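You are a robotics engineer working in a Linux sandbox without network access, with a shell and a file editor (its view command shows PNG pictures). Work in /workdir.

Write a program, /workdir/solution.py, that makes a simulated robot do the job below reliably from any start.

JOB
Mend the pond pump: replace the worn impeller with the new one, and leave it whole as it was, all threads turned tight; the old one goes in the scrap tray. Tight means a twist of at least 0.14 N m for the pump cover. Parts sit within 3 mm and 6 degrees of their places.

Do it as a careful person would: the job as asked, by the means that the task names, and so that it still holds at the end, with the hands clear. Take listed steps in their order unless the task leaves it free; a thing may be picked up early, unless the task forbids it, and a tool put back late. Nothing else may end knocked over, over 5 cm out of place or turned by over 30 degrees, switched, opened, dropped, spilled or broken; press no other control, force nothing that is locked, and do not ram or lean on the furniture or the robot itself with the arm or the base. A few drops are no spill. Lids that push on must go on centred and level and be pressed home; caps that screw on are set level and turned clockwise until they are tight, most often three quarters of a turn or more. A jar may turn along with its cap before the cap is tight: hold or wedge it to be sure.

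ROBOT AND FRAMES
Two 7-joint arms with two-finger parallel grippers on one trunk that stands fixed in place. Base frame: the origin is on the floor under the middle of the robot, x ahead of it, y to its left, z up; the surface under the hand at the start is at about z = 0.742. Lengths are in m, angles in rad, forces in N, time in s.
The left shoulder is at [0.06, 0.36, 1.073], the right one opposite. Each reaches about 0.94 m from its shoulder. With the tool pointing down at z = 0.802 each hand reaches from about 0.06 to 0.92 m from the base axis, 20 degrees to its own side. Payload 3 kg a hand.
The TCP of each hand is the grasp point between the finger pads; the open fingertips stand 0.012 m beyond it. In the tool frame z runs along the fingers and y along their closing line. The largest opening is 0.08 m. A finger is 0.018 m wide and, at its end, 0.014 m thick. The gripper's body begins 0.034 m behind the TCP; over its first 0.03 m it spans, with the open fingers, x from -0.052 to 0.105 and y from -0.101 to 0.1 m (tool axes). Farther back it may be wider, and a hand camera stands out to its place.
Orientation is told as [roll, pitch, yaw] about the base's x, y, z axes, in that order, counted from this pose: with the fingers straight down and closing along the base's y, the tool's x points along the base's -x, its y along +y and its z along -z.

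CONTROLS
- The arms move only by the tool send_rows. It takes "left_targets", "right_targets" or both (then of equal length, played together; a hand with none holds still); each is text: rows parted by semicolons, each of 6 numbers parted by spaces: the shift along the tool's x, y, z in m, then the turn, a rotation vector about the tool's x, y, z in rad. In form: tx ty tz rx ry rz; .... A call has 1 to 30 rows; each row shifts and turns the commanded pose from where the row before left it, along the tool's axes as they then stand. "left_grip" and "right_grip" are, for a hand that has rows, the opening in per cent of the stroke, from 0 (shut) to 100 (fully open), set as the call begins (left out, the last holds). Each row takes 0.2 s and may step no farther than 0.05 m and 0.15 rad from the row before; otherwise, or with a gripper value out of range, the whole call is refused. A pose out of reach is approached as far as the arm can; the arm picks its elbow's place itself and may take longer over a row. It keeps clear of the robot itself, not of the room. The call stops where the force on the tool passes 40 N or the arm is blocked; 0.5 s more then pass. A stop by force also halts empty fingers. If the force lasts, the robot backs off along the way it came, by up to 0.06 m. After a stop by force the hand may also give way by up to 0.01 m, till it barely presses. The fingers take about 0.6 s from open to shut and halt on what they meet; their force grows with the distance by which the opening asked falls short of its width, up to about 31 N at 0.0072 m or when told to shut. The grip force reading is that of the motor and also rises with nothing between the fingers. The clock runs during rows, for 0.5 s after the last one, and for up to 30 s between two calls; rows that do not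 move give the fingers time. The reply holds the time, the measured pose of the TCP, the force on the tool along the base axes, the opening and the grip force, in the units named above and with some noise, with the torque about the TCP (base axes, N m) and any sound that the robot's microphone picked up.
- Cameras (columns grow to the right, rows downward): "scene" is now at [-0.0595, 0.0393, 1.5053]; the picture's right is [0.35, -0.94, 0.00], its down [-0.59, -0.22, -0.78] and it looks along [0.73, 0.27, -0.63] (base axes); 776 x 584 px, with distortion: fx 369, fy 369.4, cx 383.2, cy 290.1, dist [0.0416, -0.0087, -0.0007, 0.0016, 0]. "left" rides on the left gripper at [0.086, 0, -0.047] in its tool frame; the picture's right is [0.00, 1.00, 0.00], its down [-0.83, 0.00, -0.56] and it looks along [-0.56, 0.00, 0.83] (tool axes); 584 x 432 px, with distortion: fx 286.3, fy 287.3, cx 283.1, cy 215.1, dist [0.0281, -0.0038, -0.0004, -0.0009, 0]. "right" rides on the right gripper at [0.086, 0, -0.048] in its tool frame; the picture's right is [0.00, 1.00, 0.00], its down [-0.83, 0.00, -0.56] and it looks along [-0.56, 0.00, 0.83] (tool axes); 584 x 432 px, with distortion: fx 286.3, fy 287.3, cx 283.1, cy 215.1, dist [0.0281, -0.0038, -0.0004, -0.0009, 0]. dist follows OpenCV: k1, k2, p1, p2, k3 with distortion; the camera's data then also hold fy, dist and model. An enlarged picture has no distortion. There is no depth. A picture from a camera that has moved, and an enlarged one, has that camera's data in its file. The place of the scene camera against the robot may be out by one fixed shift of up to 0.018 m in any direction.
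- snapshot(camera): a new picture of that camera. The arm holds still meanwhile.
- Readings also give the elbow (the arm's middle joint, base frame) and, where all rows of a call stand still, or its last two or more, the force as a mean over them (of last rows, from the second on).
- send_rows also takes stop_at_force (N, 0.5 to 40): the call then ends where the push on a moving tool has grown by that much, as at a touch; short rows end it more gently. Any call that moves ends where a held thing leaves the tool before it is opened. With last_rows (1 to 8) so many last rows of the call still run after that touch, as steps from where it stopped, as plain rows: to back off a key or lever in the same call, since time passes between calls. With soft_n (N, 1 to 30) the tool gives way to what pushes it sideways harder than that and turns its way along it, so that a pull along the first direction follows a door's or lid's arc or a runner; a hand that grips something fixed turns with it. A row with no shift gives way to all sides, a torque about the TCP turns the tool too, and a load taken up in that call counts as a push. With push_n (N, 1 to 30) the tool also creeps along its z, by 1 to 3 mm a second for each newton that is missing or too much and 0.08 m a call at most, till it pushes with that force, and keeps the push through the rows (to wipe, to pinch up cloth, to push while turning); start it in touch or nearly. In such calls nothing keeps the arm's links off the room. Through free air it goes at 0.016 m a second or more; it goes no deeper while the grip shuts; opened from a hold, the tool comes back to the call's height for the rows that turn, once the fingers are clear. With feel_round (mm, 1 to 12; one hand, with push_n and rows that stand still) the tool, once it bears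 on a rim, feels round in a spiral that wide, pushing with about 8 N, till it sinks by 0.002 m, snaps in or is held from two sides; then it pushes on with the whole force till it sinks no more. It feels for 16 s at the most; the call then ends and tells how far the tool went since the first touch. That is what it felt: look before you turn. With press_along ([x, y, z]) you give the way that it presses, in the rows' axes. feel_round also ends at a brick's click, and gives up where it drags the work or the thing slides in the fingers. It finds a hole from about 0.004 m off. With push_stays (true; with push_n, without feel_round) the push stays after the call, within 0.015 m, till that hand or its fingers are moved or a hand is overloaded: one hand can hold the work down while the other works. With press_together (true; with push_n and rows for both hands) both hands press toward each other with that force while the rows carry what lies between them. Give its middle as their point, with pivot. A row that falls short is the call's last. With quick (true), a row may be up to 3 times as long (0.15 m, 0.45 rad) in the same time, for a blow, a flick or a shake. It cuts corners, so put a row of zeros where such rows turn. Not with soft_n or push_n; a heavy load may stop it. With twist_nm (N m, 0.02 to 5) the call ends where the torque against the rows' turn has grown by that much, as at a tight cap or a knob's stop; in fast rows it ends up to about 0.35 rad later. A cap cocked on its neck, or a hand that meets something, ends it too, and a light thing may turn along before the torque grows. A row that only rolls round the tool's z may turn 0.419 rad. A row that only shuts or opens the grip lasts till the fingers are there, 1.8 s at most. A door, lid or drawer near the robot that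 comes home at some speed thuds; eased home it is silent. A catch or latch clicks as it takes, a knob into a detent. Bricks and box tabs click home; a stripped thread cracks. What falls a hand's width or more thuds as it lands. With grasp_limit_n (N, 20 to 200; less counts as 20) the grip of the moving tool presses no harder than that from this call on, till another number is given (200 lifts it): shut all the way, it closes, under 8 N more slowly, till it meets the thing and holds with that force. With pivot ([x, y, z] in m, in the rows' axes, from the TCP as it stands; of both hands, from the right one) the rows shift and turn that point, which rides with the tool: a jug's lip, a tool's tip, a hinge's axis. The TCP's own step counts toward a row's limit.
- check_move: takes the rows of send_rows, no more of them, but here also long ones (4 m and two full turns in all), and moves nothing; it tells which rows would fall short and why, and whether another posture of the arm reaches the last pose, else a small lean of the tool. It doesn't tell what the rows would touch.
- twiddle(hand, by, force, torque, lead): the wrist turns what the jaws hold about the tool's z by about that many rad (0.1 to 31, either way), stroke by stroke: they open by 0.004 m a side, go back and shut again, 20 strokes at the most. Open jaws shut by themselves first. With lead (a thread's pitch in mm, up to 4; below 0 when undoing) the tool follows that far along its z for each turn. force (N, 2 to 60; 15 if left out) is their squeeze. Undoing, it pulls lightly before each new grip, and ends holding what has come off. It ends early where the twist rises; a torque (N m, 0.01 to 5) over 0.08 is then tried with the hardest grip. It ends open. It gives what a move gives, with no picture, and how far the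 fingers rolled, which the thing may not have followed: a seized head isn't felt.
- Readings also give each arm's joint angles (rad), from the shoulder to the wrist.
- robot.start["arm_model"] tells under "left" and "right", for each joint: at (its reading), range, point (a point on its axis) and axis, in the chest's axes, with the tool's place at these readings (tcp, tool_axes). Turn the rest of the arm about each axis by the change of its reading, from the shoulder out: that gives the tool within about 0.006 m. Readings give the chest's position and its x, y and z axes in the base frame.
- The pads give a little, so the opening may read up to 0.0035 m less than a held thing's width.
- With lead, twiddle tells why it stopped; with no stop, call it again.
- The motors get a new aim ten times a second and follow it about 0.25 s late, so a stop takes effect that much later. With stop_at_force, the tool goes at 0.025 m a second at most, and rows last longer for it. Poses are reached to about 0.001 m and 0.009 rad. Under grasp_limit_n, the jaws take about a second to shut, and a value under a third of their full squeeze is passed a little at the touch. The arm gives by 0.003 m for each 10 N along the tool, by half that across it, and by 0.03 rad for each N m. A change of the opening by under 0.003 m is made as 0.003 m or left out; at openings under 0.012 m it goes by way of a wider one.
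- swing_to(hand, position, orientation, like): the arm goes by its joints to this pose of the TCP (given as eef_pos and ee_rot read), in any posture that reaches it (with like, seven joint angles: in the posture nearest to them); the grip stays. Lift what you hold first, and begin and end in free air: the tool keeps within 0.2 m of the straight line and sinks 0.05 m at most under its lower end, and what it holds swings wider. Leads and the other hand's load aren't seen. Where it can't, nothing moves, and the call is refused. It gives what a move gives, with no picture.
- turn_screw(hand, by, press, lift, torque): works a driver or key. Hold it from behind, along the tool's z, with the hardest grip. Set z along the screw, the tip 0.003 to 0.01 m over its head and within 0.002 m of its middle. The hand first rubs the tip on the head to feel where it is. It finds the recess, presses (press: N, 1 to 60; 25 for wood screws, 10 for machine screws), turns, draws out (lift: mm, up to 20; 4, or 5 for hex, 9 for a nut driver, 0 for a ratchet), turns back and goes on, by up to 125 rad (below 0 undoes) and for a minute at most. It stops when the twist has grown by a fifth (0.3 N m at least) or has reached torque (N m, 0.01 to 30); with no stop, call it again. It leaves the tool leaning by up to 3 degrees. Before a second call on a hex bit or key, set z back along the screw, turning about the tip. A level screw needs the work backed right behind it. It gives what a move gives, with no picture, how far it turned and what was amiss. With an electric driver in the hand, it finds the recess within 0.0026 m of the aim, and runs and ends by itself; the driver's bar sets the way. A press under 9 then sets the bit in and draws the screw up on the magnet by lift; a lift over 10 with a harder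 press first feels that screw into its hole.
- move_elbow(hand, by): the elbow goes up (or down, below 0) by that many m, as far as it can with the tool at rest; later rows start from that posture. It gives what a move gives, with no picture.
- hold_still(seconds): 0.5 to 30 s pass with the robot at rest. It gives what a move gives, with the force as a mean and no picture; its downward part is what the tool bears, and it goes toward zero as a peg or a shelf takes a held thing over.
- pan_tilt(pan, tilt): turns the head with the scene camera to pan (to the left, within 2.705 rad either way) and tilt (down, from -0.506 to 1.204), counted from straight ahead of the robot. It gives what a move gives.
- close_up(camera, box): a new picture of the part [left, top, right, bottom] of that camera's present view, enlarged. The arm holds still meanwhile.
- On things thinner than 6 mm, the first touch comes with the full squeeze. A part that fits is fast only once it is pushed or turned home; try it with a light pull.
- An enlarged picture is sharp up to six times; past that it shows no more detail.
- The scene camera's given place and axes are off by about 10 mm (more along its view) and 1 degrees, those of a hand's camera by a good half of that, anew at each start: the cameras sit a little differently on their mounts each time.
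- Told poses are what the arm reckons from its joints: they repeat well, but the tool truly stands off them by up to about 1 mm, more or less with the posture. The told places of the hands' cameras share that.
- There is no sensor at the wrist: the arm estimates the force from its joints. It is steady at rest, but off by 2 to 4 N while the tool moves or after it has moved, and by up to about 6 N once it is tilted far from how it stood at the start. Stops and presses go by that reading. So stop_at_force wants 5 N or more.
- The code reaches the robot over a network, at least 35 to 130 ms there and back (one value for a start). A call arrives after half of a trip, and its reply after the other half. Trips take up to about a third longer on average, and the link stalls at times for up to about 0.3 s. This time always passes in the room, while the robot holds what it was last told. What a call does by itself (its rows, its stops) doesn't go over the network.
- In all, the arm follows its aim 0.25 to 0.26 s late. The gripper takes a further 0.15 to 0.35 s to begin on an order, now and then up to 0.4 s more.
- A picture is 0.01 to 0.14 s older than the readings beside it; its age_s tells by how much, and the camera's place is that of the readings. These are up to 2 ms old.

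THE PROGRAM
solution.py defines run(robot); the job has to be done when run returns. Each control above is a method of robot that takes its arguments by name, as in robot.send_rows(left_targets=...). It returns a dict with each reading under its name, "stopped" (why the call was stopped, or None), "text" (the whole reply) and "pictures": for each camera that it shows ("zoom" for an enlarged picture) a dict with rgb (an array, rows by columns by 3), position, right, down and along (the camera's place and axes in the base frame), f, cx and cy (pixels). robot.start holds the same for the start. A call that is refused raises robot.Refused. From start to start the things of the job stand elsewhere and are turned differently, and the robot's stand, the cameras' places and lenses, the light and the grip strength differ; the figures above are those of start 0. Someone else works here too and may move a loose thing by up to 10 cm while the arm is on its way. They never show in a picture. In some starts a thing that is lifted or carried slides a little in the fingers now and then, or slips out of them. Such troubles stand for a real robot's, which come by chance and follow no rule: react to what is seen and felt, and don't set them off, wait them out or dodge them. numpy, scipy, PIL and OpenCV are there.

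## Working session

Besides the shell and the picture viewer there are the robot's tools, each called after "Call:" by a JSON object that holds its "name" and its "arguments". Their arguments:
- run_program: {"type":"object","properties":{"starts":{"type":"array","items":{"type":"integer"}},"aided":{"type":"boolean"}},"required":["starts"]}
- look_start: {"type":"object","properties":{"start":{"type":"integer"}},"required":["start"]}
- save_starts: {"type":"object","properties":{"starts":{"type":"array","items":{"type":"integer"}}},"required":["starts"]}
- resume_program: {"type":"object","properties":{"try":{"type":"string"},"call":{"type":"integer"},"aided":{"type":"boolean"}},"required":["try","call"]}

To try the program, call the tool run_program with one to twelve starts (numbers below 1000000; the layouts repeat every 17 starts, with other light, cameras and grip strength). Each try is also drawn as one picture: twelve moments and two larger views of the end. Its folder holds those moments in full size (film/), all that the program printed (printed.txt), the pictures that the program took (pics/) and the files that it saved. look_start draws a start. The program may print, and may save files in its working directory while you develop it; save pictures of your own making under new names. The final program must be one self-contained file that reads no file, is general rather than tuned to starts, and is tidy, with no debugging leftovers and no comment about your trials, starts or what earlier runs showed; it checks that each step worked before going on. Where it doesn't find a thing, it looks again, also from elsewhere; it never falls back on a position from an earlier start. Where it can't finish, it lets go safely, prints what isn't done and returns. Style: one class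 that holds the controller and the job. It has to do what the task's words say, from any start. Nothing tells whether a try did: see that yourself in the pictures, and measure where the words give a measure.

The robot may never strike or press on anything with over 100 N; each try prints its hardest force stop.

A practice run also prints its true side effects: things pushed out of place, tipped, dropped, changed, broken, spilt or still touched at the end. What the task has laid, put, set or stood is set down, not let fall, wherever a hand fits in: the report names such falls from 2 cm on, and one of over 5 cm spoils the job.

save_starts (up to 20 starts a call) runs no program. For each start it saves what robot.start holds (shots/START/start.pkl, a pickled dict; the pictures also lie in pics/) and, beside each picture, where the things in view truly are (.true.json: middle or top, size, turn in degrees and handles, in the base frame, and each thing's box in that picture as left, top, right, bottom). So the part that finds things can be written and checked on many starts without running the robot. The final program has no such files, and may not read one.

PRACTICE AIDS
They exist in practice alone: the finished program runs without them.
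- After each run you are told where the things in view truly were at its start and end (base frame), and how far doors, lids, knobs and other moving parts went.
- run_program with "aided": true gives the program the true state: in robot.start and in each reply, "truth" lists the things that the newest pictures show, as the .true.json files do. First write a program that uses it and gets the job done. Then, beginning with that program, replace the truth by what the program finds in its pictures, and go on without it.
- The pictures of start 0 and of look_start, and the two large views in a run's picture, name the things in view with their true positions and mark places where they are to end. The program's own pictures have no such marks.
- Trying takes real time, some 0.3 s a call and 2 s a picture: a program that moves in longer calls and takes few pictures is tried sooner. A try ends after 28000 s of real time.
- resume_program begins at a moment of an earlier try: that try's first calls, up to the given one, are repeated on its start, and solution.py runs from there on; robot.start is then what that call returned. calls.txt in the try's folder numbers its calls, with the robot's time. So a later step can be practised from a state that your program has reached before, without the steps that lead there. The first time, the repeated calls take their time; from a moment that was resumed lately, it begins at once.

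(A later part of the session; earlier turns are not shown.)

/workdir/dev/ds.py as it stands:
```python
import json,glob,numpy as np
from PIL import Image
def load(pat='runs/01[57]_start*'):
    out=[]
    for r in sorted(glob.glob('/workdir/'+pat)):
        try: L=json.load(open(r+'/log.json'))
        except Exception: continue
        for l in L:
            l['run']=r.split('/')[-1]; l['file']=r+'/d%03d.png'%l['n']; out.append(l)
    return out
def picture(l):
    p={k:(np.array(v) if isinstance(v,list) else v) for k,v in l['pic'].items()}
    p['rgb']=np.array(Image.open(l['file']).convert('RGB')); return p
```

```bash
cd /workdir; ls; ls dev runs | head -100; cat dev/e13.py
```

```text
dev
pics
runs
shots
solution.py
start0
dev:
cal.pkl
cal.py
ds.py
e1.py
e10.py
e11.py
e12.py
e13.py
e2.py
e3.py
e4.py
e5.py
e6.py
e7.py
e8.py
e9.py
lib.py
mk.sh
mont.py
ov.py
prof.py
shape.py
t_hand.py
t_search.py
vis.py

runs:
002_start0
003_start0
004_start2
006_start2
007_start2
008_start2
009_start2
010_start2
011_start2
012_start2
013_start2
014_start2
015_start4
015_start5
016_start5
017_start1
017_start10
017_start11
017_start12
017_start13
017_start14
017_start15
017_start16
017_start6
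017_start7
017_start8
017_start9
def run(robot):
    d=Dev(robot); h='right'; P=np.array([0.67,-0.05]); S=np.array([0.571,0.13])
    def mv(p,R=None,**kw):
        d.sync(h); kw.setdefault('still',1); return d.move(h,np.array(p,float),R,**kw)
    def ring(tag):
        rep=d.call('snapshot',camera=h); t=d.truth['filter ring']; p,R=d.pose(h)
        print(tag,t['centre'],t['tilt'],np.round(R.T@(np.array(t['centre'])-p)*1e3,1),d.st[h+'_finger_gap'],d.st[h+'_grip_force']); return np.array(t['centre'])
    for g,off in ((52,0),(53,1),(54,1),(55,1.5),(54,2)):
        mv(np.r_[d.pose(h)[0][:2],0.92],grip=85); mv(np.r_[S,0.92],ori()); c=ring('-- %d'%g); mv(np.r_[c[:2],0.80]); mv(np.r_[c[:2],0.759],step=0.015)
        d.grip(h,g,grasp_limit_n=20); r=mv(np.r_[c[:2],0.91],step=0.02); 
        if r['stopped']: print(r['stopped']); continue
        mv(np.r_[P,0.91]); mv(np.r_[P+[off*1e-3,0],0.895],step=0.01); ring('over')
        r=mv(np.r_[P+[off*1e-3,0],0.8675],step=0.004); print(r['stopped'],d.st[h+'_ft_force']); ring('down'); d.grip(h,85); ring('open')
        mv(np.r_[P,0.867]); d.grip(h,g); ring('regrip'); mv(np.r_[P,0.91],step=0.008); ring('up'); mv(np.r_[S,0.91]); mv(np.r_[S,0.78]); mv(np.r_[S,0.759],step=0.005); d.grip(h,85)
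    mv(np.r_[S,0.9])
    for rows in ('0 0 -0.1 0 0 0','-0.5 0 0 0 0 0','0 0 0 0 0 3.5','0 0 0 0 0 -1.0; 0 0 0 0 1.1 0'):
        r=robot.check_move(right_targets=rows); print(list(r.keys()),r['text'][:400])
```

```bash
cd /workdir; cat dev/vis.py; cat dev/cal.py
```

```text
from types import SimpleNamespace as Record

import cv2
import numpy as np
from scipy.optimize import least_squares
from scipy.spatial.transform import Rotation

UP = np.array([0.0, 0.0, 1.0])
MM = 0.001


def part_model(name, tint, solids, rims, rests, **more):
    """A turned part. Solids are (radius, foot, top), rims (radius, height), all in mm."""
    solids, rims = np.array(solids) * MM, np.array(rims) * MM
    height = solids[:, 2].max()
    return Record(name=name, tint=tint, height=height, radius=solids[:, 0].max(),
                  solids=solids - [0, height / 2, height / 2], rims=rims - [0, height / 2],
                  rests=np.radians(rests), **more)


CAGE = part_model('cage', 'green', [(28, 0, 56)], [(28, 0.7), (28, 55.3)], (0, 90))
RING = part_model('ring', 'blue', [(23.2, 0, 24)], [(23.2, 1.2), (23.2, 23.1), (9.7, 0), (9.7, 24)], (0, 90))
COVER = part_model('cover', 'grey', [(23.9, 0, 27), (9, 27, 47)],
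                   [(23.8, 0.7), (20, 0), (23.8, 26.7), (9, 27), (9, 46.4), (6, 47)], (0, 90, 127, 180))
IMP = ([(9.4, 0, 39), (15.5, 39, 40.7), (12, 40.7, 51.5), (15.5, 51.5, 53)],
       [(9.2, 1.2), (15.5, 39), (15.5, 53), (8.4, 53)], (0, 81, 180))
WORN = part_model('worn', 'warm', *IMP)
SPARE = part_model('new', 'grey', *IMP)


def unit(v):
    return v / (np.linalg.norm(v, axis=-1, keepdims=True) + 1e-12)


def across(axis):
    """Two unit vectors square to the axis."""
    first = unit(np.cross(axis, [1.0, 0, 0] if abs(axis[0]) < 0.8 else [0, 1.0, 0]))
    return np.array([first, np.cross(axis, first)])


def tint_masks(rgb):
    """Sorts the pixels by colour, with the camera's cast taken out."""
    level = np.log(cv2.GaussianBlur(rgb.astype(np.float32), (0, 0), 1.2) + 14)
    chroma = level - level[..., 1:2]
    sample, cast = chroma[::6, ::6].reshape(-1, 3), np.zeros(3, np.float32)
    for _ in range(3):
        near = np.abs(sample - cast).max(axis=1) < 0.17
        if near.sum() > 50:
            cast = np.median(sample[near], axis=0)
    red, _, blue = np.moveaxis(chroma - cast, -1, 0)
    masks = {'green': (red < -0.22) & (blue < -0.08), 'blue': (blue > 0.2) & (red < -0.12),
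             'red': (red > 0.5) & (blue > -0.45 * red), 'warm': (red > 0.05) & (red - blue > 0.3)}
    masks['grey'] = ~np.any(list(masks.values()), axis=0)
    return masks


def make_view(rgb, eye, axes, focal, centre):
    """A picture with its camera, its colour masks and its field of edges."""
    smooth = cv2.GaussianBlur(rgb.astype(np.float32), (0, 0), 0.9)
    gx, gy = (cv2.Sobel(smooth, -1, *order) / 8 for order in ((1, 0), (0, 1)))
    power = (gx * gx + gy * gy).mean(axis=2)
    lit = smooth.max(axis=2) < 245
    grain = max(0.3, float(np.percentile(power[lit], 35))) if lit.any() else 1.0
    edges = np.dstack([(gx * gx - gy * gy).mean(axis=2), (2 * gx * gy).mean(axis=2), power]) / grain
    return Record(rgb=rgb, eye=eye, axes=axes, focal=focal, centre=np.array(centre, float),
                  edges=edges, flow=edges[..., :2] / (edges[..., 2:] + 6), tints=tint_masks(rgb),
                  light=np.log(smooth.mean(axis=2) + 14))


def shrunk(view, scale):
    if scale > 0.9:
        return view
    rgb = cv2.resize(view.rgb, None, fx=scale, fy=scale, interpolation=cv2.INTER_AREA)
    return make_view(rgb, view.eye, view.axes, view.focal * scale, (view.centre + 0.5) * scale - 0.5)


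def project(view, points):
    local = (points - view.eye) @ view.axes
    return view.centre + view.focal * local[..., :2] / np.maximum(local[..., 2:], 0.01)


def pixels(image, uv):
    """The image at these places; zero outside it."""
    u, v = np.rint(uv[..., 0]).astype(int), np.rint(uv[..., 1]).astype(int)
    rows, columns = image.shape[:2]
    inside = (u >= 0) & (u < columns) & (v >= 0) & (v < rows)
    found = image.reshape(rows * columns, -1).take(np.where(inside, v * columns + u, 0), axis=0)
    found = found * inside[..., None]
    return found if image.ndim == 3 else found[..., 0]


def outline(view, part, middle, axis, spacing):
    """Points on the part's visible edges, about so many pixels apart, and their normals in the picture."""
    eye = view.eye - middle
    step = 0.6 * spacing * np.linalg.norm(eye) / view.focal
    side = unit(eye - (eye @ axis) * axis + 1e-7 * across(axis)[0])
    frame = np.array([side, np.cross(axis, side), axis])
    eye = frame @ eye
    points, tangents = [], []
    for radius, z in part.rims:
        turn = np.linspace(0, 2 * np.pi, int(2 * np.pi * radius / step) + 4, endpoint=False)
        points.append(np.c_[radius * np.cos(turn), radius * np.sin(turn), np.full(len(turn), z)])
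        tangents.append(np.c_[-np.sin(turn), np.cos(turn), np.zeros(len(turn))])
    for radius, low, high in part.solids:
        if eye[0] > 1.2 * radius and high - low > 0.015:
            cosine = radius / eye[0]
            z = np.linspace(low, high, int((high - low) * eye[0] / np.linalg.norm(eye) / step) + 3)[1:-1]
            for sine in np.array([1, -1]) * np.sqrt(1 - cosine ** 2):
                points.append(np.c_[np.tile([radius * cosine, radius * sine], (len(z), 1)), z])
                tangents.append(np.tile(UP, (len(z), 1)))
    points, tangents = np.vstack(points), np.vstack(tangents)
    ray = eye - points
    a, b = (ray[:, :2] ** 2).sum(axis=1) + 1e-12, (ray[:, :2] * points[:, :2]).sum(axis=1)
    seen = np.ones(len(points), bool)
    for radius, low, high in part.solids:
        chamfer = 0.05 * min(high - low, 0.025)
        radius, low, high = radius - 0.3 * MM, low + chamfer, high - chamfer
        root = np.sqrt(np.maximum(b * b - a * ((points[:, :2] ** 2).sum(axis=1) - radius ** 2), 0))
        ends = np.sort((np.array([[low], [high]]) - points[:, 2]) / (ray[:, 2] + 1e-12), axis=0)
        seen &= np.maximum(np.maximum((-b - root) / a, ends[0]), 0) >= np.minimum((-b + root) / a, ends[1])
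    points, tangents = middle + points[seen] @ frame, tangents[seen] @ frame
    uv = project(view, points)
    even = np.unique(np.rint(uv / spacing) @ [1, 10000], return_index=True)[1]
    along = unit(project(view, points[even] + 1e-4 * tangents[even]) - uv[even])
    return points[even], along[:, ::-1] * [1, -1]


def doubled(normals):
    return np.c_[normals[:, 0] ** 2 - normals[:, 1] ** 2, 2 * normals[:, 0] * normals[:, 1]]


def likeness(view, part, middle, axis, shifts, spacing=4):
    """How well edges and colour agree with the part at this pose, for each shift of it (1 at best)."""
    points, normals = outline(view, part, middle, axis, spacing)
    flow = pixels(view.flow, project(view, points + shifts[:, None]))
    edges = flow.reshape(len(shifts), -1) @ doubled(normals).ravel() / len(points)
    spokes = np.vstack([across(axis), -across(axis)])
    inside = np.vstack([middle + (low + share * (high - low)) * axis + 0.65 * radius * spokes
                        for radius, low, high in part.solids for share in (0.2, 0.8)])
    inside = project(view, inside + shifts[:, None])
    scores = edges * np.clip(pixels(view.tints[part.tint], inside).mean(axis=1) / 0.6, 0.2, 1)
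    if part is SPARE:
        light = pixels(view.light, inside)
        rotor, head = np.sort(light[:, :8])[:, :3].mean(axis=1), np.sort(light[:, 8:])[:, -6:].mean(axis=1)
        scores *= np.clip((head - rotor) / 0.9, 0.3, 1)
    return scores


def edge_matches(view, part, middle, axis, reach):
    """For points of the outline, the best edge within so many pixels across it."""
    points, normals = outline(view, part, middle, axis, 4)
    offsets = np.arange(-reach - 1, reach + 1.1, 0.5)
    uv = project(view, points)
    line = (uv[:, None] + offsets[:, None] * normals[:, None]).astype(np.float32)
    edges = cv2.remap(view.edges, line[..., 0], line[..., 1], cv2.INTER_LINEAR)
    aligned = (edges[..., :2] * doubled(normals)[:, None]).sum(axis=2)
    left, here, right = aligned[:, :-2], aligned[:, 1:-1], aligned[:, 2:]
    peak = (here > left) & (here >= right) & (here > np.maximum(0.7 * edges[:, 1:-1, 2], 4))
    merit = peak * np.abs(here) ** 0.25 * np.exp(-(offsets[1:-1] / reach) ** 2)
    index = np.flatnonzero(merit.max(axis=1) > 0)
    best = index, merit[index].argmax(axis=1)
    offset = offsets[1:-1][best[1]] + 0.25 * (left[best] - right[best]) / (left[best] - 2 * here[best] + right[best])
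    return Record(points=points[index], normals=normals[index], weights=np.sqrt(here[best] / (here[best] + 20)),
                  targets=(uv[index] * normals[index]).sum(axis=1) + offset)


def misfit(view, points, matches):
    return matches.weights * ((project(view, points) * matches.normals).sum(axis=1) - matches.targets)


def refine(views, part, middle, axis, shifts, turns, reaches=(6, 4, 2.5, 2)):
    """Fits the pose to the edges; it may shift along and turn about the given vectors (their length is the leeway)."""
    shifts, turns = np.reshape(shifts, (-1, 3)), np.reshape(turns, (-1, 3))

    def pose(x):
        return middle + x[:len(shifts)] @ shifts, Rotation.from_rotvec(x[len(shifts):] @ turns)

    x = np.zeros(len(shifts) + len(turns))
    for reach in reaches:
        place, turn = pose(x)
        found = [edge_matches(view, part, place, turn.apply(axis), reach) for view in views]
        local = [(matches.points - place) @ turn.as_matrix() for matches in found]

        def residuals(y):
            new_place, new_turn = pose(y)
            return np.concatenate([y] + [misfit(view, new_place + points @ new_turn.as_matrix().T, matches)
                                         for view, points, matches in zip(views, local, found)])

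        x = least_squares(residuals, x, loss='cauchy', f_scale=reach / 3, max_nfev=8).x
    place, turn = pose(x)
    score = np.mean([likeness(view, part, place, turn.apply(axis), np.zeros((1, 3)), 2)[0] for view in views])
    return Record(middle=place, axis=turn.apply(axis), score=score)


def grid(half, step):
    """Level shifts that cover a square."""
    ticks = np.arange(-np.ceil(half / step), np.ceil(half / step) + 1) * step
    return np.array([(x, y, 0.0) for x in ticks for y in ticks])


def depth(part, axis):
    """How far the part reaches below its middle."""
    sine = np.sqrt(max(0.0, 1 - axis[2] ** 2))
    return float((part.solids[:, :1] * sine - part.solids[:, 1:] * axis[2]).max())


def direction(heading, tilt):
    return np.array([np.cos(heading) * np.sin(tilt), np.sin(heading) * np.sin(tilt), np.cos(tilt)])


def resting_axes(part):
    return [direction(heading, tilt) for tilt in part.rests
            for heading in (np.arange(20) * np.pi / 10 if np.sin(tilt) > 0.1 else [0])]


def search(view, part, around, half, axes, keep=8):
    """Fits of the part, best first, where it might rest on the level through a point, within a square round it."""
    distance = np.linalg.norm(around - view.eye)
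    small = shrunk(view, 15 * distance / (view.focal * part.radius))
    tile = min(half, 0.1 * distance)
    busy = small.tints[part.tint] & (cv2.blur(np.float32(small.edges[..., 2] > 25), (25, 25)) > 0.12)
    shifts, hits = grid(tile, part.radius / 8), []
    for corner in around + grid(half - tile, 2 * tile):
        if not pixels(busy, project(small, corner + shifts + 0.02 * UP)).any():
            continue
        for axis in axes:
            middle = corner + depth(part, axis) * UP
            scores = likeness(small, part, middle, axis, shifts)
            hits.append((scores.max(), middle + shifts[scores.argmax()], axis))
    hits.sort(key=lambda hit: -hit[0])
    starts, fits = [], []
    for _, middle, axis in hits:
        if len(starts) < keep and all(np.linalg.norm(middle - m) > 0.012 or axis @ a < 0.85 for m, a in starts):
            starts.append((middle, axis))
            rough = refine([small], part, middle, axis, np.diag([4, 4, 2]) * MM, 0.2 * UP, (3, 2))
            fits.append(refine([view], part, rough.middle, rough.axis, np.eye(3) * 4 * MM,
                               np.diag([0.02, 0.02, 0.1]), (5, 3, 2)))
    return sorted(fits, key=lambda fit: -fit.score)


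def cage_axis(view, middle, axis):
    """The axis, pointed to the cage's closed end: the slots are in that half of its wall."""
    side = unit(np.cross(np.cross(axis, view.eye - middle), axis))
    wall = np.array([middle + CAGE.radius * (np.cos(turn) * side + np.sin(turn) * np.cross(axis, side))
                     for turn in np.linspace(-0.8, 0.8, 40)])
    reach = np.linspace(0.007, 0.020, 12)[:, None, None] * axis
    upper, lower = (np.log1p(pixels(view.edges[..., 2], project(view, wall + sign * reach))).mean() for sign in (1, -1))
    return axis if upper > lower else -axis


def fit_between_fingers(view, part, tcp, tool, middle, axis, squash=1.0):
    """Where a part lies between the jaws, from where it should lie: it may have slid and swung."""
    x, y, z = tool.T
    stretch = np.eye(3) + (squash - 1) * np.outer(y, y)

    def rounded(v):
        return Record(**{**vars(v), 'eye': tcp + np.linalg.solve(stretch, v.eye - tcp), 'axes': stretch @ v.axes})

    small = rounded(shrunk(view, 30 * np.linalg.norm(middle - view.eye) / (view.focal * part.radius)))
    shifts = np.array([a * x + b * z + c * y for a in np.arange(-12, 12.1) for b in np.arange(-8, 26, 1.0) for c in (0,)]) * MM
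    hits = []
    for angle in np.radians(np.arange(-30, 31, 6)):
        swung = Rotation.from_rotvec(angle * y).apply(axis)
        scores = likeness(small, part, middle, swung, shifts)
        scores -= 0.2 * abs(angle) + 4 * np.linalg.norm(shifts, axis=1)
        hits.append((scores.max(), middle + shifts[scores.argmax()], swung))
    starts = [(middle, axis)] + [hit[1:] for hit in sorted(hits, key=lambda hit: -hit[0])[:3]]
    fits = [refine([rounded(view)], part, place, swung, tool.T * [[3 * MM], [1 * MM], [3 * MM]],
                   tool.T * [[0.01], [0.03], [0.01]]) for place, swung in starts]
    return max(fits, key=lambda fit: fit.score - 0.2 * np.linalg.norm(fit.axis - axis) - 4 * np.linalg.norm(fit.middle - middle))
import sys,pickle,time; sys.path.insert(0,'/workdir/dev')
import ds,numpy as np,cv2
from vis import *
np.set_printoptions(precision=2,suppress=True,linewidth=200)
R0=np.diag([-1.,1,-1])
def tool(l,h): return np.array(l['st'][h+'_eef_pos']),Rotation.from_euler('xyz',l['st'][h+'_ee_rot']).as_matrix()@R0
def view(l,cal=None):
    p=ds.picture(l); ax=np.array([p['right'],p['down'],p['along']]).T; eye=p['position']
    if cal is not None:
        R=tool(l,l['cam'])[1]; eye=eye+R@cal[:3]; ax=ax@Rotation.from_rotvec(cal[3:6]).as_matrix()
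    return make_view(p['rgb'],eye,ax,p['f'],(p['cx']+OFF,p['cy']+OFF))
OFF=0
def grid(half,step,dirs):
    g=np.arange(-half,half+1e-9,step); return np.stack(np.meshgrid(*[g]*len(dirs)),-1).reshape(-1,len(dirs))@np.array(dirs,float)
def calibrate(ls,top):
    vs=[];Rs=[]; mid=top-UP*0.028; x=np.zeros(8); found=[];local=[]
    def cam(v,R,x): return Record(**{**vars(v),'eye':v.eye+R@x[:3],'axes':v.axes@Rotation.from_rotvec(x[3:6]).as_matrix()})
    def solve(x):
        res=lambda x:np.concatenate([x[:6]/np.repeat([0.006,0.008],3)*3,x[6:]/0.01]+[misfit(cam(v,R,x),p+mid+[x[6],x[7],0],m) for v,R,p,m in zip(vs,Rs,local,found)])
        return least_squares(res,x,loss='soft_l1',f_scale=1,x_scale=0.01)
    fits=[]; c=mid
    for i,l in enumerate(ls):
        v=view(l); vs.append(v); Rs.append(tool(l,l['cam'])[1])
        s=shrunk(v,20/(v.focal*0.028/np.linalg.norm(mid-v.eye))); sh=np.vstack([grid(0.036,0.002,np.eye(3)[:2])+[0,0,z] for z in(np.arange(-0.02,0.021,0.005) if i<1 else (-0.003,0,0.003))])
        sc=likeness(s,CAGE,c,UP,sh); f=refine([s],CAGE,c+sh[sc.argmax()],UP,np.eye(3)*0.01,[],(3,2)); f=refine([v],CAGE,f.middle,UP,np.eye(3)*0.01,np.eye(3)[:2]*0.01)
        if i==0: c=f.middle
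        fits.append(f); m=edge_matches(v,CAGE,f.middle,f.axis,2); found.append(m); local.append(m.points-f.middle)
    A=np.vstack([np.c_[R,-np.eye(3)[:,:2]] for R in Rs]); y=np.linalg.lstsq(A,np.concatenate([mid-f.middle for f in fits]),rcond=None)[0]
    x=solve(np.r_[y[:3],0,0,0,y[3:]]).x
    for it in range(2):
        c=mid+[x[6],x[7],0]
        found=[edge_matches(cam(v,R,x),CAGE,c,UP,3) for v,R in zip(vs,Rs)]; local=[m.points-c for m in found]; r=solve(x); x=r.x
    per=[refine([cam(v,R,x)],CAGE,c,UP,np.eye(3)*0.01,[],(3,2)) for v,R in zip(vs,Rs)]
    return x,np.median(np.abs(r.fun)),np.array([p.middle-c for p in per]),[p.score for p in per]
if __name__=='__main__':
    D=ds.load(); out={}
    for run in sorted({l['run'] for l in D}):
        L=[l for l in D if l['run']==run]; P=np.round(L[0]['known']['strainer cage']['centre'][:2],2)
        for h in('left','right'):
            t=time.time(); x,e,per,sc=calibrate([l for l in L if l['tag']=='calib' and l['cam']==h],np.r_[P,0.879]); out[run,h]=x
            if e>0.55 or per.std(0).max()>0.0003: print(run,h,'mm',x[:3]*1e3,'deg',np.degrees(x[3:6]),'cage',x[6:]*1e3,'res %.2f'%e,'per-view rms',per.std(0)*1e3,'sc %.2f'%min(sc),'%.1fs'%(time.time()-t))
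    pickle.dump(out,open('/workdir/dev/cal.pkl','wb'))
```

```bash
cd /workdir; cat dev/lib.py; cat dev/e11.py; cat dev/mk.sh; cat dev/ds.py
```

```text
import numpy as np, cv2, pickle
from scipy.spatial.transform import Rotation as Rot
np.set_printoptions(precision=4,suppress=True)
R0 = np.diag([-1.0, 1.0, -1.0])
Z6=np.zeros(6)
def ori(yaw=0., pitch=0., roll=0.):
    return Rot.from_euler('xyz',[roll,pitch,yaw]).as_matrix() @ R0
class Dev:
    def __init__(s, robot):
        s.r=robot; s.st=dict(robot.start); s.truth={}; s.note(robot.start)
        s.cmd={h:s.pose(h) for h in ('left','right')}
    def note(s, rep):
        s.st.update({k:v for k,v in rep.items()})
        for t in rep.get('truth',[]) or []:
            if 'centre' in t: s.truth[t['name']]=t
        return rep
    def call(s,name,**kw):
        return s.note(getattr(s.r,name)(**kw))
    def pose(s,h):
        return np.array(s.st[h+'_eef_pos']), Rot.from_euler('xyz',s.st[h+'_ee_rot']).as_matrix()@R0
    def sync(s,h): s.cmd[h]=s.pose(h)
    def show(s,h,tag):
        st=s.st
        extra=[l for l in st['text'].split('\n') if not l.startswith(('left_','right_','chest','head','t:')) and 'allow a turn' not in l]
        print(tag,'t',st['t'],'p',st[h+'_eef_pos'],'e',np.round((s.pose(h)[0]-s.cmd[h][0])*1000,1),'r',st[h+'_ee_rot'],'F',st[h+'_ft_force'],'T',st[h+'_torque'],'gap',st[h+'_finger_gap'],st[h+'_grip_force'],'stop',(st['stopped'] or '')[:70],[e for e in extra if not e.startswith('stopped')])
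    def rows(s,p0,Ra,p1,Rb,step,astep):
        rv=Rot.from_matrix(Ra.T@Rb).as_rotvec()
        n=int(max(1,np.ceil(np.linalg.norm(p1-p0)/step),np.ceil(np.linalg.norm(rv)/astep)))
        out=[];R=Ra
        for i in range(n):
            out.append(np.r_[R.T@(p1-p0)/n, rv/n]); R=R@Rot.from_rotvec(rv/n).as_matrix()
        return out
    def send(s,h,rows,grip=None,**kw):
        a={h+'_targets':'; '.join(' '.join('%.6f'%v for v in r) for r in rows)}
        if grip is not None: a[h+'_grip']=grip
        rep=s.call('send_rows',**a,**kw)
        p,R=s.cmd[h]
        for r in rows:
            p=p+R@np.array(r[:3]); R=R@Rot.from_rotvec(r[3:]).as_matrix()
        s.cmd[h]=(p,R)
        if rep['stopped'] or 'out of reach' in rep['text'] or 'push_n' in kw or 'soft_n' in kw: s.sync(h)
        return rep
    def move(s,h,p,R=None,step=0.035,astep=0.12,grip=None,still=0,**kw):
        p0,Ra=s.cmd[h]
        rows=s.rows(p0,Ra,np.array(p,float),Ra if R is None else R,step,astep)+[np.zeros(6)]*still
        while rows:
            rep=s.send(h,rows[:30],grip,**kw); rows=rows[30:]
            if rep['stopped']: break
        return rep
    def grip(s,h,g,n=4,**kw):
        return s.send(h,[np.zeros(6)]*n,g,**kw)
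    def tr(s,*names):
        for n,t in s.truth.items():
            if not names or any(x in n for x in names): print('   TRUE',n,t['centre'],t['size'],t['yaw'],t['tilt'],t['foot_top_z'])
    def zoom_at(s,cam,pt,rad):
        c=s.call('snapshot',camera=cam)['pictures'][cam]
        d=np.array(pt)-c['position']; z=d@c['along']
        u=c['cx']+c['f']*d@c['right']/z; v=c['cy']+c['f']*d@c['down']/z; r=c['f']*rad/z
        H,W=c['rgb'].shape[:2]
        return s.call('close_up',camera=cam,box=[int(max(0,u-r*1.33)),int(max(0,v-r)),int(min(W,u+r*1.33)),int(min(H,v+r))])
def go(d,h,p,R=None,**kw):
    d.move(h,p,R,still=2,**kw)
    for i in range(2):
        tp,tR=np.array(p,float),d.cmd[h][1] if R is None else R
        mp,mR=d.pose(h)
        if np.linalg.norm(mp-tp)<0.0004 and Rot.from_matrix(mR.T@tR).magnitude()<0.005: break
        d.sync(h); d.move(h,tp,tR,still=2)
    d.cmd[h]=(tp,tR)
import json
from PIL import Image
TZ=0.742
PT={'strainer cage':(0.035,0.081,100,0,200),'filter ring':(0.017,0.108,85,50,20),'pump cover':(0.019,0.081,85,0,200),'worn impeller':(0.051,0.049,65,0,20),'new impeller':(0.051,0.049,65,0,20)}
class Lost(Exception): pass
def run(robot):
    d=Dev(robot); log=[]; last={}
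    P=np.round(np.array(d.truth['strainer cage']['centre'][:2]),3)
    SH={'left':np.array([0.06,0.36]),'right':np.array([0.06,-0.36])}
    h=min(SH,key=lambda k:np.linalg.norm(P-SH[k])+(0.001 if k=='left' else 0)); o='left' if h=='right' else 'right'
    mount={}
    for k in SH:
        c=robot.start['pictures'][k]; p,R=d.pose(k)
        mount[k]=(R.T@(c['position']-p),R.T@np.array([c['right'],c['down'],c['along']]).T)
    def mv(h,p,R=None,**kw):
        d.sync(h); kw.setdefault('still',1); rep=d.move(h,p,R,**kw)
        if rep['stopped'] and 'as much as was asked' not in rep['stopped'] or 'heard' in rep['text'] or 'reach' in rep['text']: d.show(h,'!! move'); print('     ',rep['stopped'])
        if rep['stopped'] and 'as much as was asked' not in rep['stopped']: raise Lost()
        return rep
    def fine(h,p,R,**kw):
        mv(h,p,R,**kw)
        if np.linalg.norm(d.pose(h)[0]-p)>0.0005: mv(h,p,R)
    def pic(cam,pt,rad,tag):
        if cam=='scene':
            c=d.call('snapshot',camera='scene')['pictures']['scene'] if 'sc' not in mount else mount['sc']; mount['sc']=c
            cp,cR=c['position'],np.array([c['right'],c['down'],c['along']]).T
        else:
            c=robot.start['pictures'][cam]; p,R=d.pose(cam); cp,cR=p+R@mount[cam][0],R@mount[cam][1]
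        q=cR.T@(np.array(pt)-cp); H,W=c['rgb'].shape[:2]
        u,v,r=c['cx']+c['f']*q[0]/q[2],c['cy']+c['f']*q[1]/q[2],min(c['f']*rad/q[2],H/2)
        a=min(r*W/H,W/2); u=np.clip(u,a,W-a); v=np.clip(v,r,H-r)
        rep=d.call('close_up',camera=cam,box=[int(u-a),int(v-r),int(u+a),int(v+r)])
        z=list(rep['pictures'].values())[0]; n=len(log)
        Image.fromarray(z['rgb']).save('d%03d.png'%n)
        log.append(dict(n=n,tag=tag,cam=cam,pic={k:(np.array(v).tolist() if k!='model' else v) for k,v in z.items() if k!='rgb'},truth=rep.get('truth'),known=dict(d.truth),
            st={k:d.st[k] for k in d.st if k.startswith(('left_','right_'))}))
        json.dump(log,open('log.json','w'))
        for nm,t in d.truth.items():
            c=np.array(t['centre'])
            if nm in last and np.linalg.norm(c-last[nm])>0.004 and nm not in tag.split(' ',1)[-1]: print('** CHANGED',tag,nm,last[nm],c,'tilt',t['tilt'])
            last[nm]=c
    def rel(name,tag):
        t=d.truth[name]; p,R=d.pose(h)
        v=R.T@(np.array(t['centre'])-p)*1000
        if tag=='around': last['v']=v
        odd=tag!='seated' and (np.linalg.norm(v-last['v'])>2.2 or t['tilt']>2)
        print('**' if odd else '  ',tag,name,'t',d.st['t'],'true',t['centre'],'tilt',t['tilt'],'in tool mm',np.round(v,1),'gap',d.st[h+'_finger_gap'],d.st[h+'_grip_force'])
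    for k in SH: mv(k,[0.42,SH[k][1]*1.15,1.12],ori())
    d.call('pan_tilt',pan=float(np.arctan2(P[1],P[0]+0.06)),tilt=0.8)
    pic('scene',[P[0],P[1],TZ],0.42,'survey')
    top=np.r_[P,0.879]
    for k in (o,h):
        v=P-SH[k]; hd=np.arctan2(v[1],v[0]); B=SH[k]+v*min(1,0.785/np.linalg.norm(v))
        for yaw,z,side in ((0,0.98,0),(-1.6,0.96,0.0),(-1.6,0.905,0),(0,0.905,0),(1.6,0.905,0),(1.6,0.96,0)):
            mv(k,np.r_[B,z],ori(hd+yaw),still=2); pic(k,top-[0,0,0.03],0.075,'calib')
        mv(k,np.r_[B,0.96],ori(0))
        if k==o: mv(k,[0.42,SH[k][1]*1.15,1.12],ori())
    others=[np.array(d.truth[n]['centre'][:2]) for n in ('new impeller','spares holder','scrap tray')]+[P,P+[0.06,0]]
    def spot():
        c=[np.array([x,y]) for x in np.arange(max(0.33,P[0]-0.32),P[0],0.02) for y in np.arange(P[1]-0.4,P[1]+0.4,0.02) if 0.47<np.linalg.norm(np.array([x,y])-SH[h])<0.76]
        b=max(c,key=lambda q:min(0.16,min(np.linalg.norm(q-w) for w in others))-0.05*np.linalg.norm(q-P)); others.append(b); return b
    def pick(name,xy,z0):
        g,_,op,cl,lim=PT[name]
        for i in range(3):
            mv(h,np.r_[d.pose(h)[0][:2],0.94],grip=op); mv(h,np.r_[xy,0.94],ori()); mv(h,np.r_[xy,z0+0.085+(g>0.04)*0.02])
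            pic(h,np.r_[xy,z0+0.02],0.16 if z0<0.75 else 0.06,'hover '+name)
            t=d.truth[name]; n=np.array(t['centre'][:2])
            if z0>0.75 or np.linalg.norm(n-xy)<0.01: break
            print('!! moved',name,xy,t); xy=n
        if t['tilt']>10: print('lying',t); raise Lost()
        if z0<0.75: xy=n; pic(h,np.r_[xy,z0+0.025],0.055,'close '+name)
        fine(h,np.r_[xy,z0+g],ori(),step=0.015); pic(h,np.r_[xy,z0+0.025],0.05,'around '+name); rel(name,'around')
        d.grip(h,cl,grasp_limit_n=lim)
    def lift(name,z,step=0.01):
        mv(h,np.r_[d.pose(h)[0][:2],z],step=step); held(name,'lifted')
    def held(name,tag):
        pic(h,d.pose(h)[0]-[0,0,PT[name][0]*0.4],0.055,tag+' '+name); rel(name,tag)
    def put(name,xy):
        g=PT[name][0]; mv(h,np.r_[xy,d.pose(h)[0][2]],ori()); mv(h,np.r_[xy,TZ+g+0.02],step=0.025); held(name,'carried')
        mv(h,np.r_[xy,TZ+g-(0.001 if 'ring' in name else 0.006)],step=0.004,stop_at_force=6); d.grip(h,PT[name][2]); mv(h,np.r_[xy,0.86],step=0.025)
    where={'new impeller':others[0]}
    try:
        for name in ('strainer cage','filter ring','pump cover','worn impeller'):
            g,seat=PT[name][:2]; pick(name,P,TZ+seat)
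            if 'cage' in name:
                d.sync(h); d.move(h,d.pose(h)[0]+[0,0,0.016],step=0.002); d.show(h,'pulled')
            if 'cover' in name:
                d.call('twiddle',hand=h,by=-14,force=30,lead=-2.0); d.show(h,'undone')
                yw=d.st[h+'_joint angles'][6]; lift(name,0.90)
                sg=1 if h=='right' else -1
                d.sync(h); n=int(abs(yw)/0.3)+1; d.send(h,[[0,0,0,0,0,-sg*yw/n]]*n)
            else: lift(name,0.93 if 'cage' in name else 0.91)
            where[name]=spot(); put(name,where[name])
        mv(h,np.r_[d.pose(h)[0][:2],0.97]); mv(h,[0.42,SH[h][1]*1.15,1.12],ori()); pic('scene',[P[0]-0.05,P[1],TZ],0.42,'middle')
        for name in ('new impeller','pump cover','filter ring','strainer cage'):
            g,seat=PT[name][:2]; pick(name,where[name],TZ); lift(name,0.94 if 'cage' in name else 0.91,0.02)
            z=TZ+seat+g; up={'new':0.045,'pum':0.03,'fil':0.028,'str':0.06}[name[:3]]
            mv(h,np.r_[P,d.pose(h)[0][2]]); fine(h,np.r_[P,z+up],ori(),step=0.015); held(name,'over')
            if 'ring' in name: d.grip(h,56); held(name,'relaxed')
            e=np.array(d.truth[name]['centre'][:2])-P
            if np.linalg.norm(e)>0.0015: fine(h,np.r_[P-e,z+up],ori())
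            mv(h,np.r_[d.pose(h)[0][:2],z-(0.001 if 'ring' in name else 0.006)],step=0.004,stop_at_force=12); d.show(h,'inserted')
            if 'cage' in name:
                d.send(h,[Z6]*10,push_n=29); d.show(h,'push'); d.send(h,[[0,0,-0.002,0,0,0]]*4+[Z6]*2); d.show(h,'unload')
            held(name,'inserted'); d.grip(h,PT[name][2])
            if 'cover' in name:
                fine(h,np.r_[P,z+0.003],ori()); d.call('twiddle',hand=h,by=14,force=20,lead=2.0,torque=0.3); d.show(h,'tight')
                mv(h,np.r_[P,0.90],step=0.02); yw=d.st[h+'_joint angles'][6]; sg=1 if h=='right' else -1
                d.sync(h); n=int(abs(yw)/0.3)+1; d.send(h,[[0,0,0,0,0,-sg*yw/n]]*n)
            mv(h,np.r_[P,0.92],ori(),step=0.02); pic(h,np.r_[P,TZ+seat+0.025],0.06,'seated '+name); rel(name,'seated')
    except Lost:
        print('LOST',name); d.show(h,'at'); d.call('hold_still',seconds=2); d.show(h,'after')
        pic(h,d.pose(h)[0]*[1,1,0]+[0,0,TZ],0.3,'lost '+name); d.tr(name)
    d.grip(h,100); mv(h,np.r_[d.pose(h)[0][:2],0.97]); mv(h,[0.42,SH[h][1]*1.15,1.12],ori())
    pic('scene',[P[0],P[1],TZ],0.42,'end'); d.tr(name)
#!/bin/bash
cat /workdir/dev/lib.py "$1" > /workdir/solution.py
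import json,glob,numpy as np
from PIL import Image
def load(pat='runs/01[57]_start*'):
    out=[]
    for r in sorted(glob.glob('/workdir/'+pat)):
        try: L=json.load(open(r+'/log.json'))
        except Exception: continue
        for l in L:
            l['run']=r.split('/')[-1]; l['file']=r+'/d%03d.png'%l['n']; out.append(l)
    return out
def picture(l):
    p={k:(np.array(v) if isinstance(v,list) else v) for k,v in l['pic'].items()}
    p['rgb']=np.array(Image.open(l['file']).convert('RGB')); return p
```

Call:
{"name": "resume_program", "arguments": {"try": "017_start7", "call": 141, "aided": true}}

```text
start 7: the program ran to its end; ended at 439 s after 120 calls; force stops 2, the hardest at 59 N; side effects: none; picture: runs/018_start7/film.png
truly, at the start (base frame, m): new impeller middle [0.606, -0.186, 0.769], turned 93.0 degrees; filter ring middle [0.67, -0.05, 0.862], turned -90.0 degrees; pump cover middle [0.67, -0.05, 0.847], turned -90.0 degrees; strainer cage middle [0.67, -0.05, 0.851], turned -90.0 degrees; scrap tray top [0.738, 0.141, 0.746], turned -71.0 degrees; spares holder middle [0.555, -0.188, 0.76], turned -92.0 degrees; scrap tray middle [0.738, 0.141, 0.757], turned -71.0 degrees
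truly, at the end (base frame, m): new impeller middle [0.67, -0.05, 0.818], turned 93.0 degrees; filter ring middle [0.571, 0.129, 0.754], turned -105.0 degrees; pump cover middle [0.67, -0.05, 0.847], turned 88.0 degrees; strainer cage middle [0.51, -0.03, 0.77], turned -90.0 degrees; worn impeller middle [0.41, 0.11, 0.769], turned -91.0 degrees; scrap tray top [0.738, 0.141, 0.746], turned -71.0 degrees; scrap tray middle [0.738, 0.141, 0.757], turned -71.0 degrees; spares holder middle [0.555, -0.188, 0.76], turned -92.0 degrees
] 0 [ 99.2 179.6 140.9] 0.0476 0.1
None [0.2, -1.0, 1.1]
down [0.57, 0.13, 0.754] 0 [ 99.2 180.4 113.3] 0.0476 0.2
open [0.57, 0.13, 0.754] 0 [ 99.2 180.4 113.3] 0.0677 0.1
regrip [0.57, 0.13, 0.754] 0 [ 99.2 180.4 113.4] 0.0405 0.2
up [0.57, 0.13, 0.754] 0 [ 98.7 180.7 155.8] 0.0405 0.0
-- 53 [0.572, 0.132, 0.754] 0 [ -0.6   2.1 165.4] 0.0683 0.1
over [0.671, -0.05, 0.89] 0 [0.1 0.  5.7] 0.0425 0.7
None [0.1, -1.0, 0.8]
down [0.67, -0.05, 0.862] 0 [ 0.9 -0.1  5.6] 0.0425 1.5
open [0.67, -0.05, 0.862] 0 [ 0.9 -0.1  5.5] 0.0683 0.1
regrip [0.67, -0.05, 0.862] 0 [ 0.2 -0.3  4.9] 0.0462 12.2
up [0.67, -0.051, 0.906] 0 [-0.2 -0.6  4.6] 0.0466 13.7
-- 54 [0.57, 0.129, 0.754] 0 [  1.1  -1.2 166.3] 0.0677 0.0
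over [0.671, -0.05, 0.89] 0 [ 0.1 -0.1  5.3] 0.0415 1.5
None [0.3, -1.0, 4.4]
down [0.67, -0.05, 0.863] 2 [ 1.2 -0.1  4.6] 0.0462 12.5
open [0.67, -0.05, 0.862] 0 [ 1.1 -0.1  5.3] 0.0683 0.1
regrip [0.67, -0.05, 0.862] 0 [ 0.  -0.2  5.4] 0.0432 0.4
up [0.67, -0.05, 0.904] 0 [ 0.1 -0.1  5.4] 0.0432 1.3
-- 55 [0.571, 0.13, 0.754] 0 [  0.7  -0.1 165.4] 0.068 0.1
over [0.671, -0.05, 0.889] 0 [ 0.6 -0.3  5.8] 0.0442 0.8
None [0.5, -0.2, 1.3]
down [0.67, -0.05, 0.862] 0 [ 1.4 -0.3  6.1] 0.0449 2.5
open [0.67, -0.05, 0.862] 0 [ 1.4 -0.3  6. ] 0.0677 0.0
regrip [0.67, -0.05, 0.862] 0 [ 0.  -0.1  4.4] 0.0439 0.4
up [0.67, -0.051, 0.906] 0 [-0.4 -0.5  4.2] 0.0439 0.5
-- 54 [0.571, 0.13, 0.754] 0 [  0.1   0.  165.3] 0.068 0.1
over [0.672, -0.05, 0.889] 0 [ 0.5 -0.7  5.6] 0.0445 5.3
None [-0.7, 0.1, 3.4]
down [0.67, -0.051, 0.862] 0 [ 1.3 -0.5  5.6] 0.0449 6.0
open [0.67, -0.051, 0.862] 0 [ 1.3 -0.4  5.7] 0.068 0.0
regrip [0.67, -0.05, 0.862] 0 [ 0.4 -0.4  4.7] 0.0432 0.6
up [0.67, -0.05, 0.904] 0 [-0.4 -0.3  5.7] 0.0428 0.4
['stopped', 'text', 'every row is in reach', 'truth', 'pictures'] every row is in reach
['stopped', 'text', 'right hand would fall short', 'truth', 'pictures'] right hand would fall short: row 1 (row 1: the arm is stretched; short by 0.37 m and 0.0 rad; no clear posture reaches the last pose from here)
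['stopped', 'text', 'right hand would fall short', 'truth', 'pictures'] right hand would fall short: row 1 (row 1: joint 7 at its end (1 is at the shoulder); short by 0.0 m and 1.623 rad; another posture of the arm reaches the last pose)
['stopped', 'text', 'right hand would fall short', 'truth', 'pictures'] right hand would fall short: row 2 (row 2: the arm is stretched; short by 0.0 m and 0.646 rad; no clear posture reaches the last pose from here)
```

```bash
cd /workdir; cat runs/018_start7/printed.txt | head -20; grep -n -i "force\|stop" runs/018_start7/calls.txt | head -20; sed -n 136,150p runs/018_start7/calls.txt | cut -c1-220
```

```text
-- 52 [0.571, 0.13, 0.754] 0 [ -0.7   0.2 165.3] 0.0677 0.1
over [0.57, 0.13, 0.754] 0 [ 99.2 179.6 140.9] 0.0476 0.1
None [0.2, -1.0, 1.1]
down [0.57, 0.13, 0.754] 0 [ 99.2 180.4 113.3] 0.0476 0.2
open [0.57, 0.13, 0.754] 0 [ 99.2 180.4 113.3] 0.0677 0.1
regrip [0.57, 0.13, 0.754] 0 [ 99.2 180.4 113.4] 0.0405 0.2
up [0.57, 0.13, 0.754] 0 [ 98.7 180.7 155.8] 0.0405 0.0
-- 53 [0.572, 0.132, 0.754] 0 [ -0.6   2.1 165.4] 0.0683 0.1
over [0.671, -0.05, 0.89] 0 [0.1 0.  5.7] 0.0425 0.7
None [0.1, -1.0, 0.8]
down [0.67, -0.05, 0.862] 0 [ 0.9 -0.1  5.6] 0.0425 1.5
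open [0.67, -0.05, 0.862] 0 [ 0.9 -0.1  5.5] 0.0683 0.1
regrip [0.67, -0.05, 0.862] 0 [ 0.2 -0.3  4.9] 0.0462 12.2
up [0.67, -0.051, 0.906] 0 [-0.2 -0.6  4.6] 0.0466 13.7
-- 54 [0.57, 0.129, 0.754] 0 [  1.1  -1.2 166.3] 0.0677 0.0
over [0.671, -0.05, 0.89] 0 [ 0.1 -0.1  5.3] 0.0415 1.5
None [0.3, -1.0, 4.4]
down [0.67, -0.05, 0.863] 2 [ 1.2 -0.1  4.6] 0.0462 12.5
open [0.67, -0.05, 0.862] 0 [ 1.1 -0.1  5.3] 0.0683 0.1
regrip [0.67, -0.05, 0.862] 0 [ 0.  -0.2  5.4] 0.0432 0.4
136 233.8 s send_rows
137 285.4 s twiddle
138 286.8 s send_rows
139 287.6 s send_rows
140 289.3 s send_rows
141 289.3 s close_up
142 290.3 s send_rows
143 292.4 s send_rows
144 292.4 s snapshot
145 294.0 s send_rows
146 295.4 s send_rows
147 296.8 s send_rows
148 299.2 s send_rows
149 301.1 s send_rows
150 302.3 s send_rows
```

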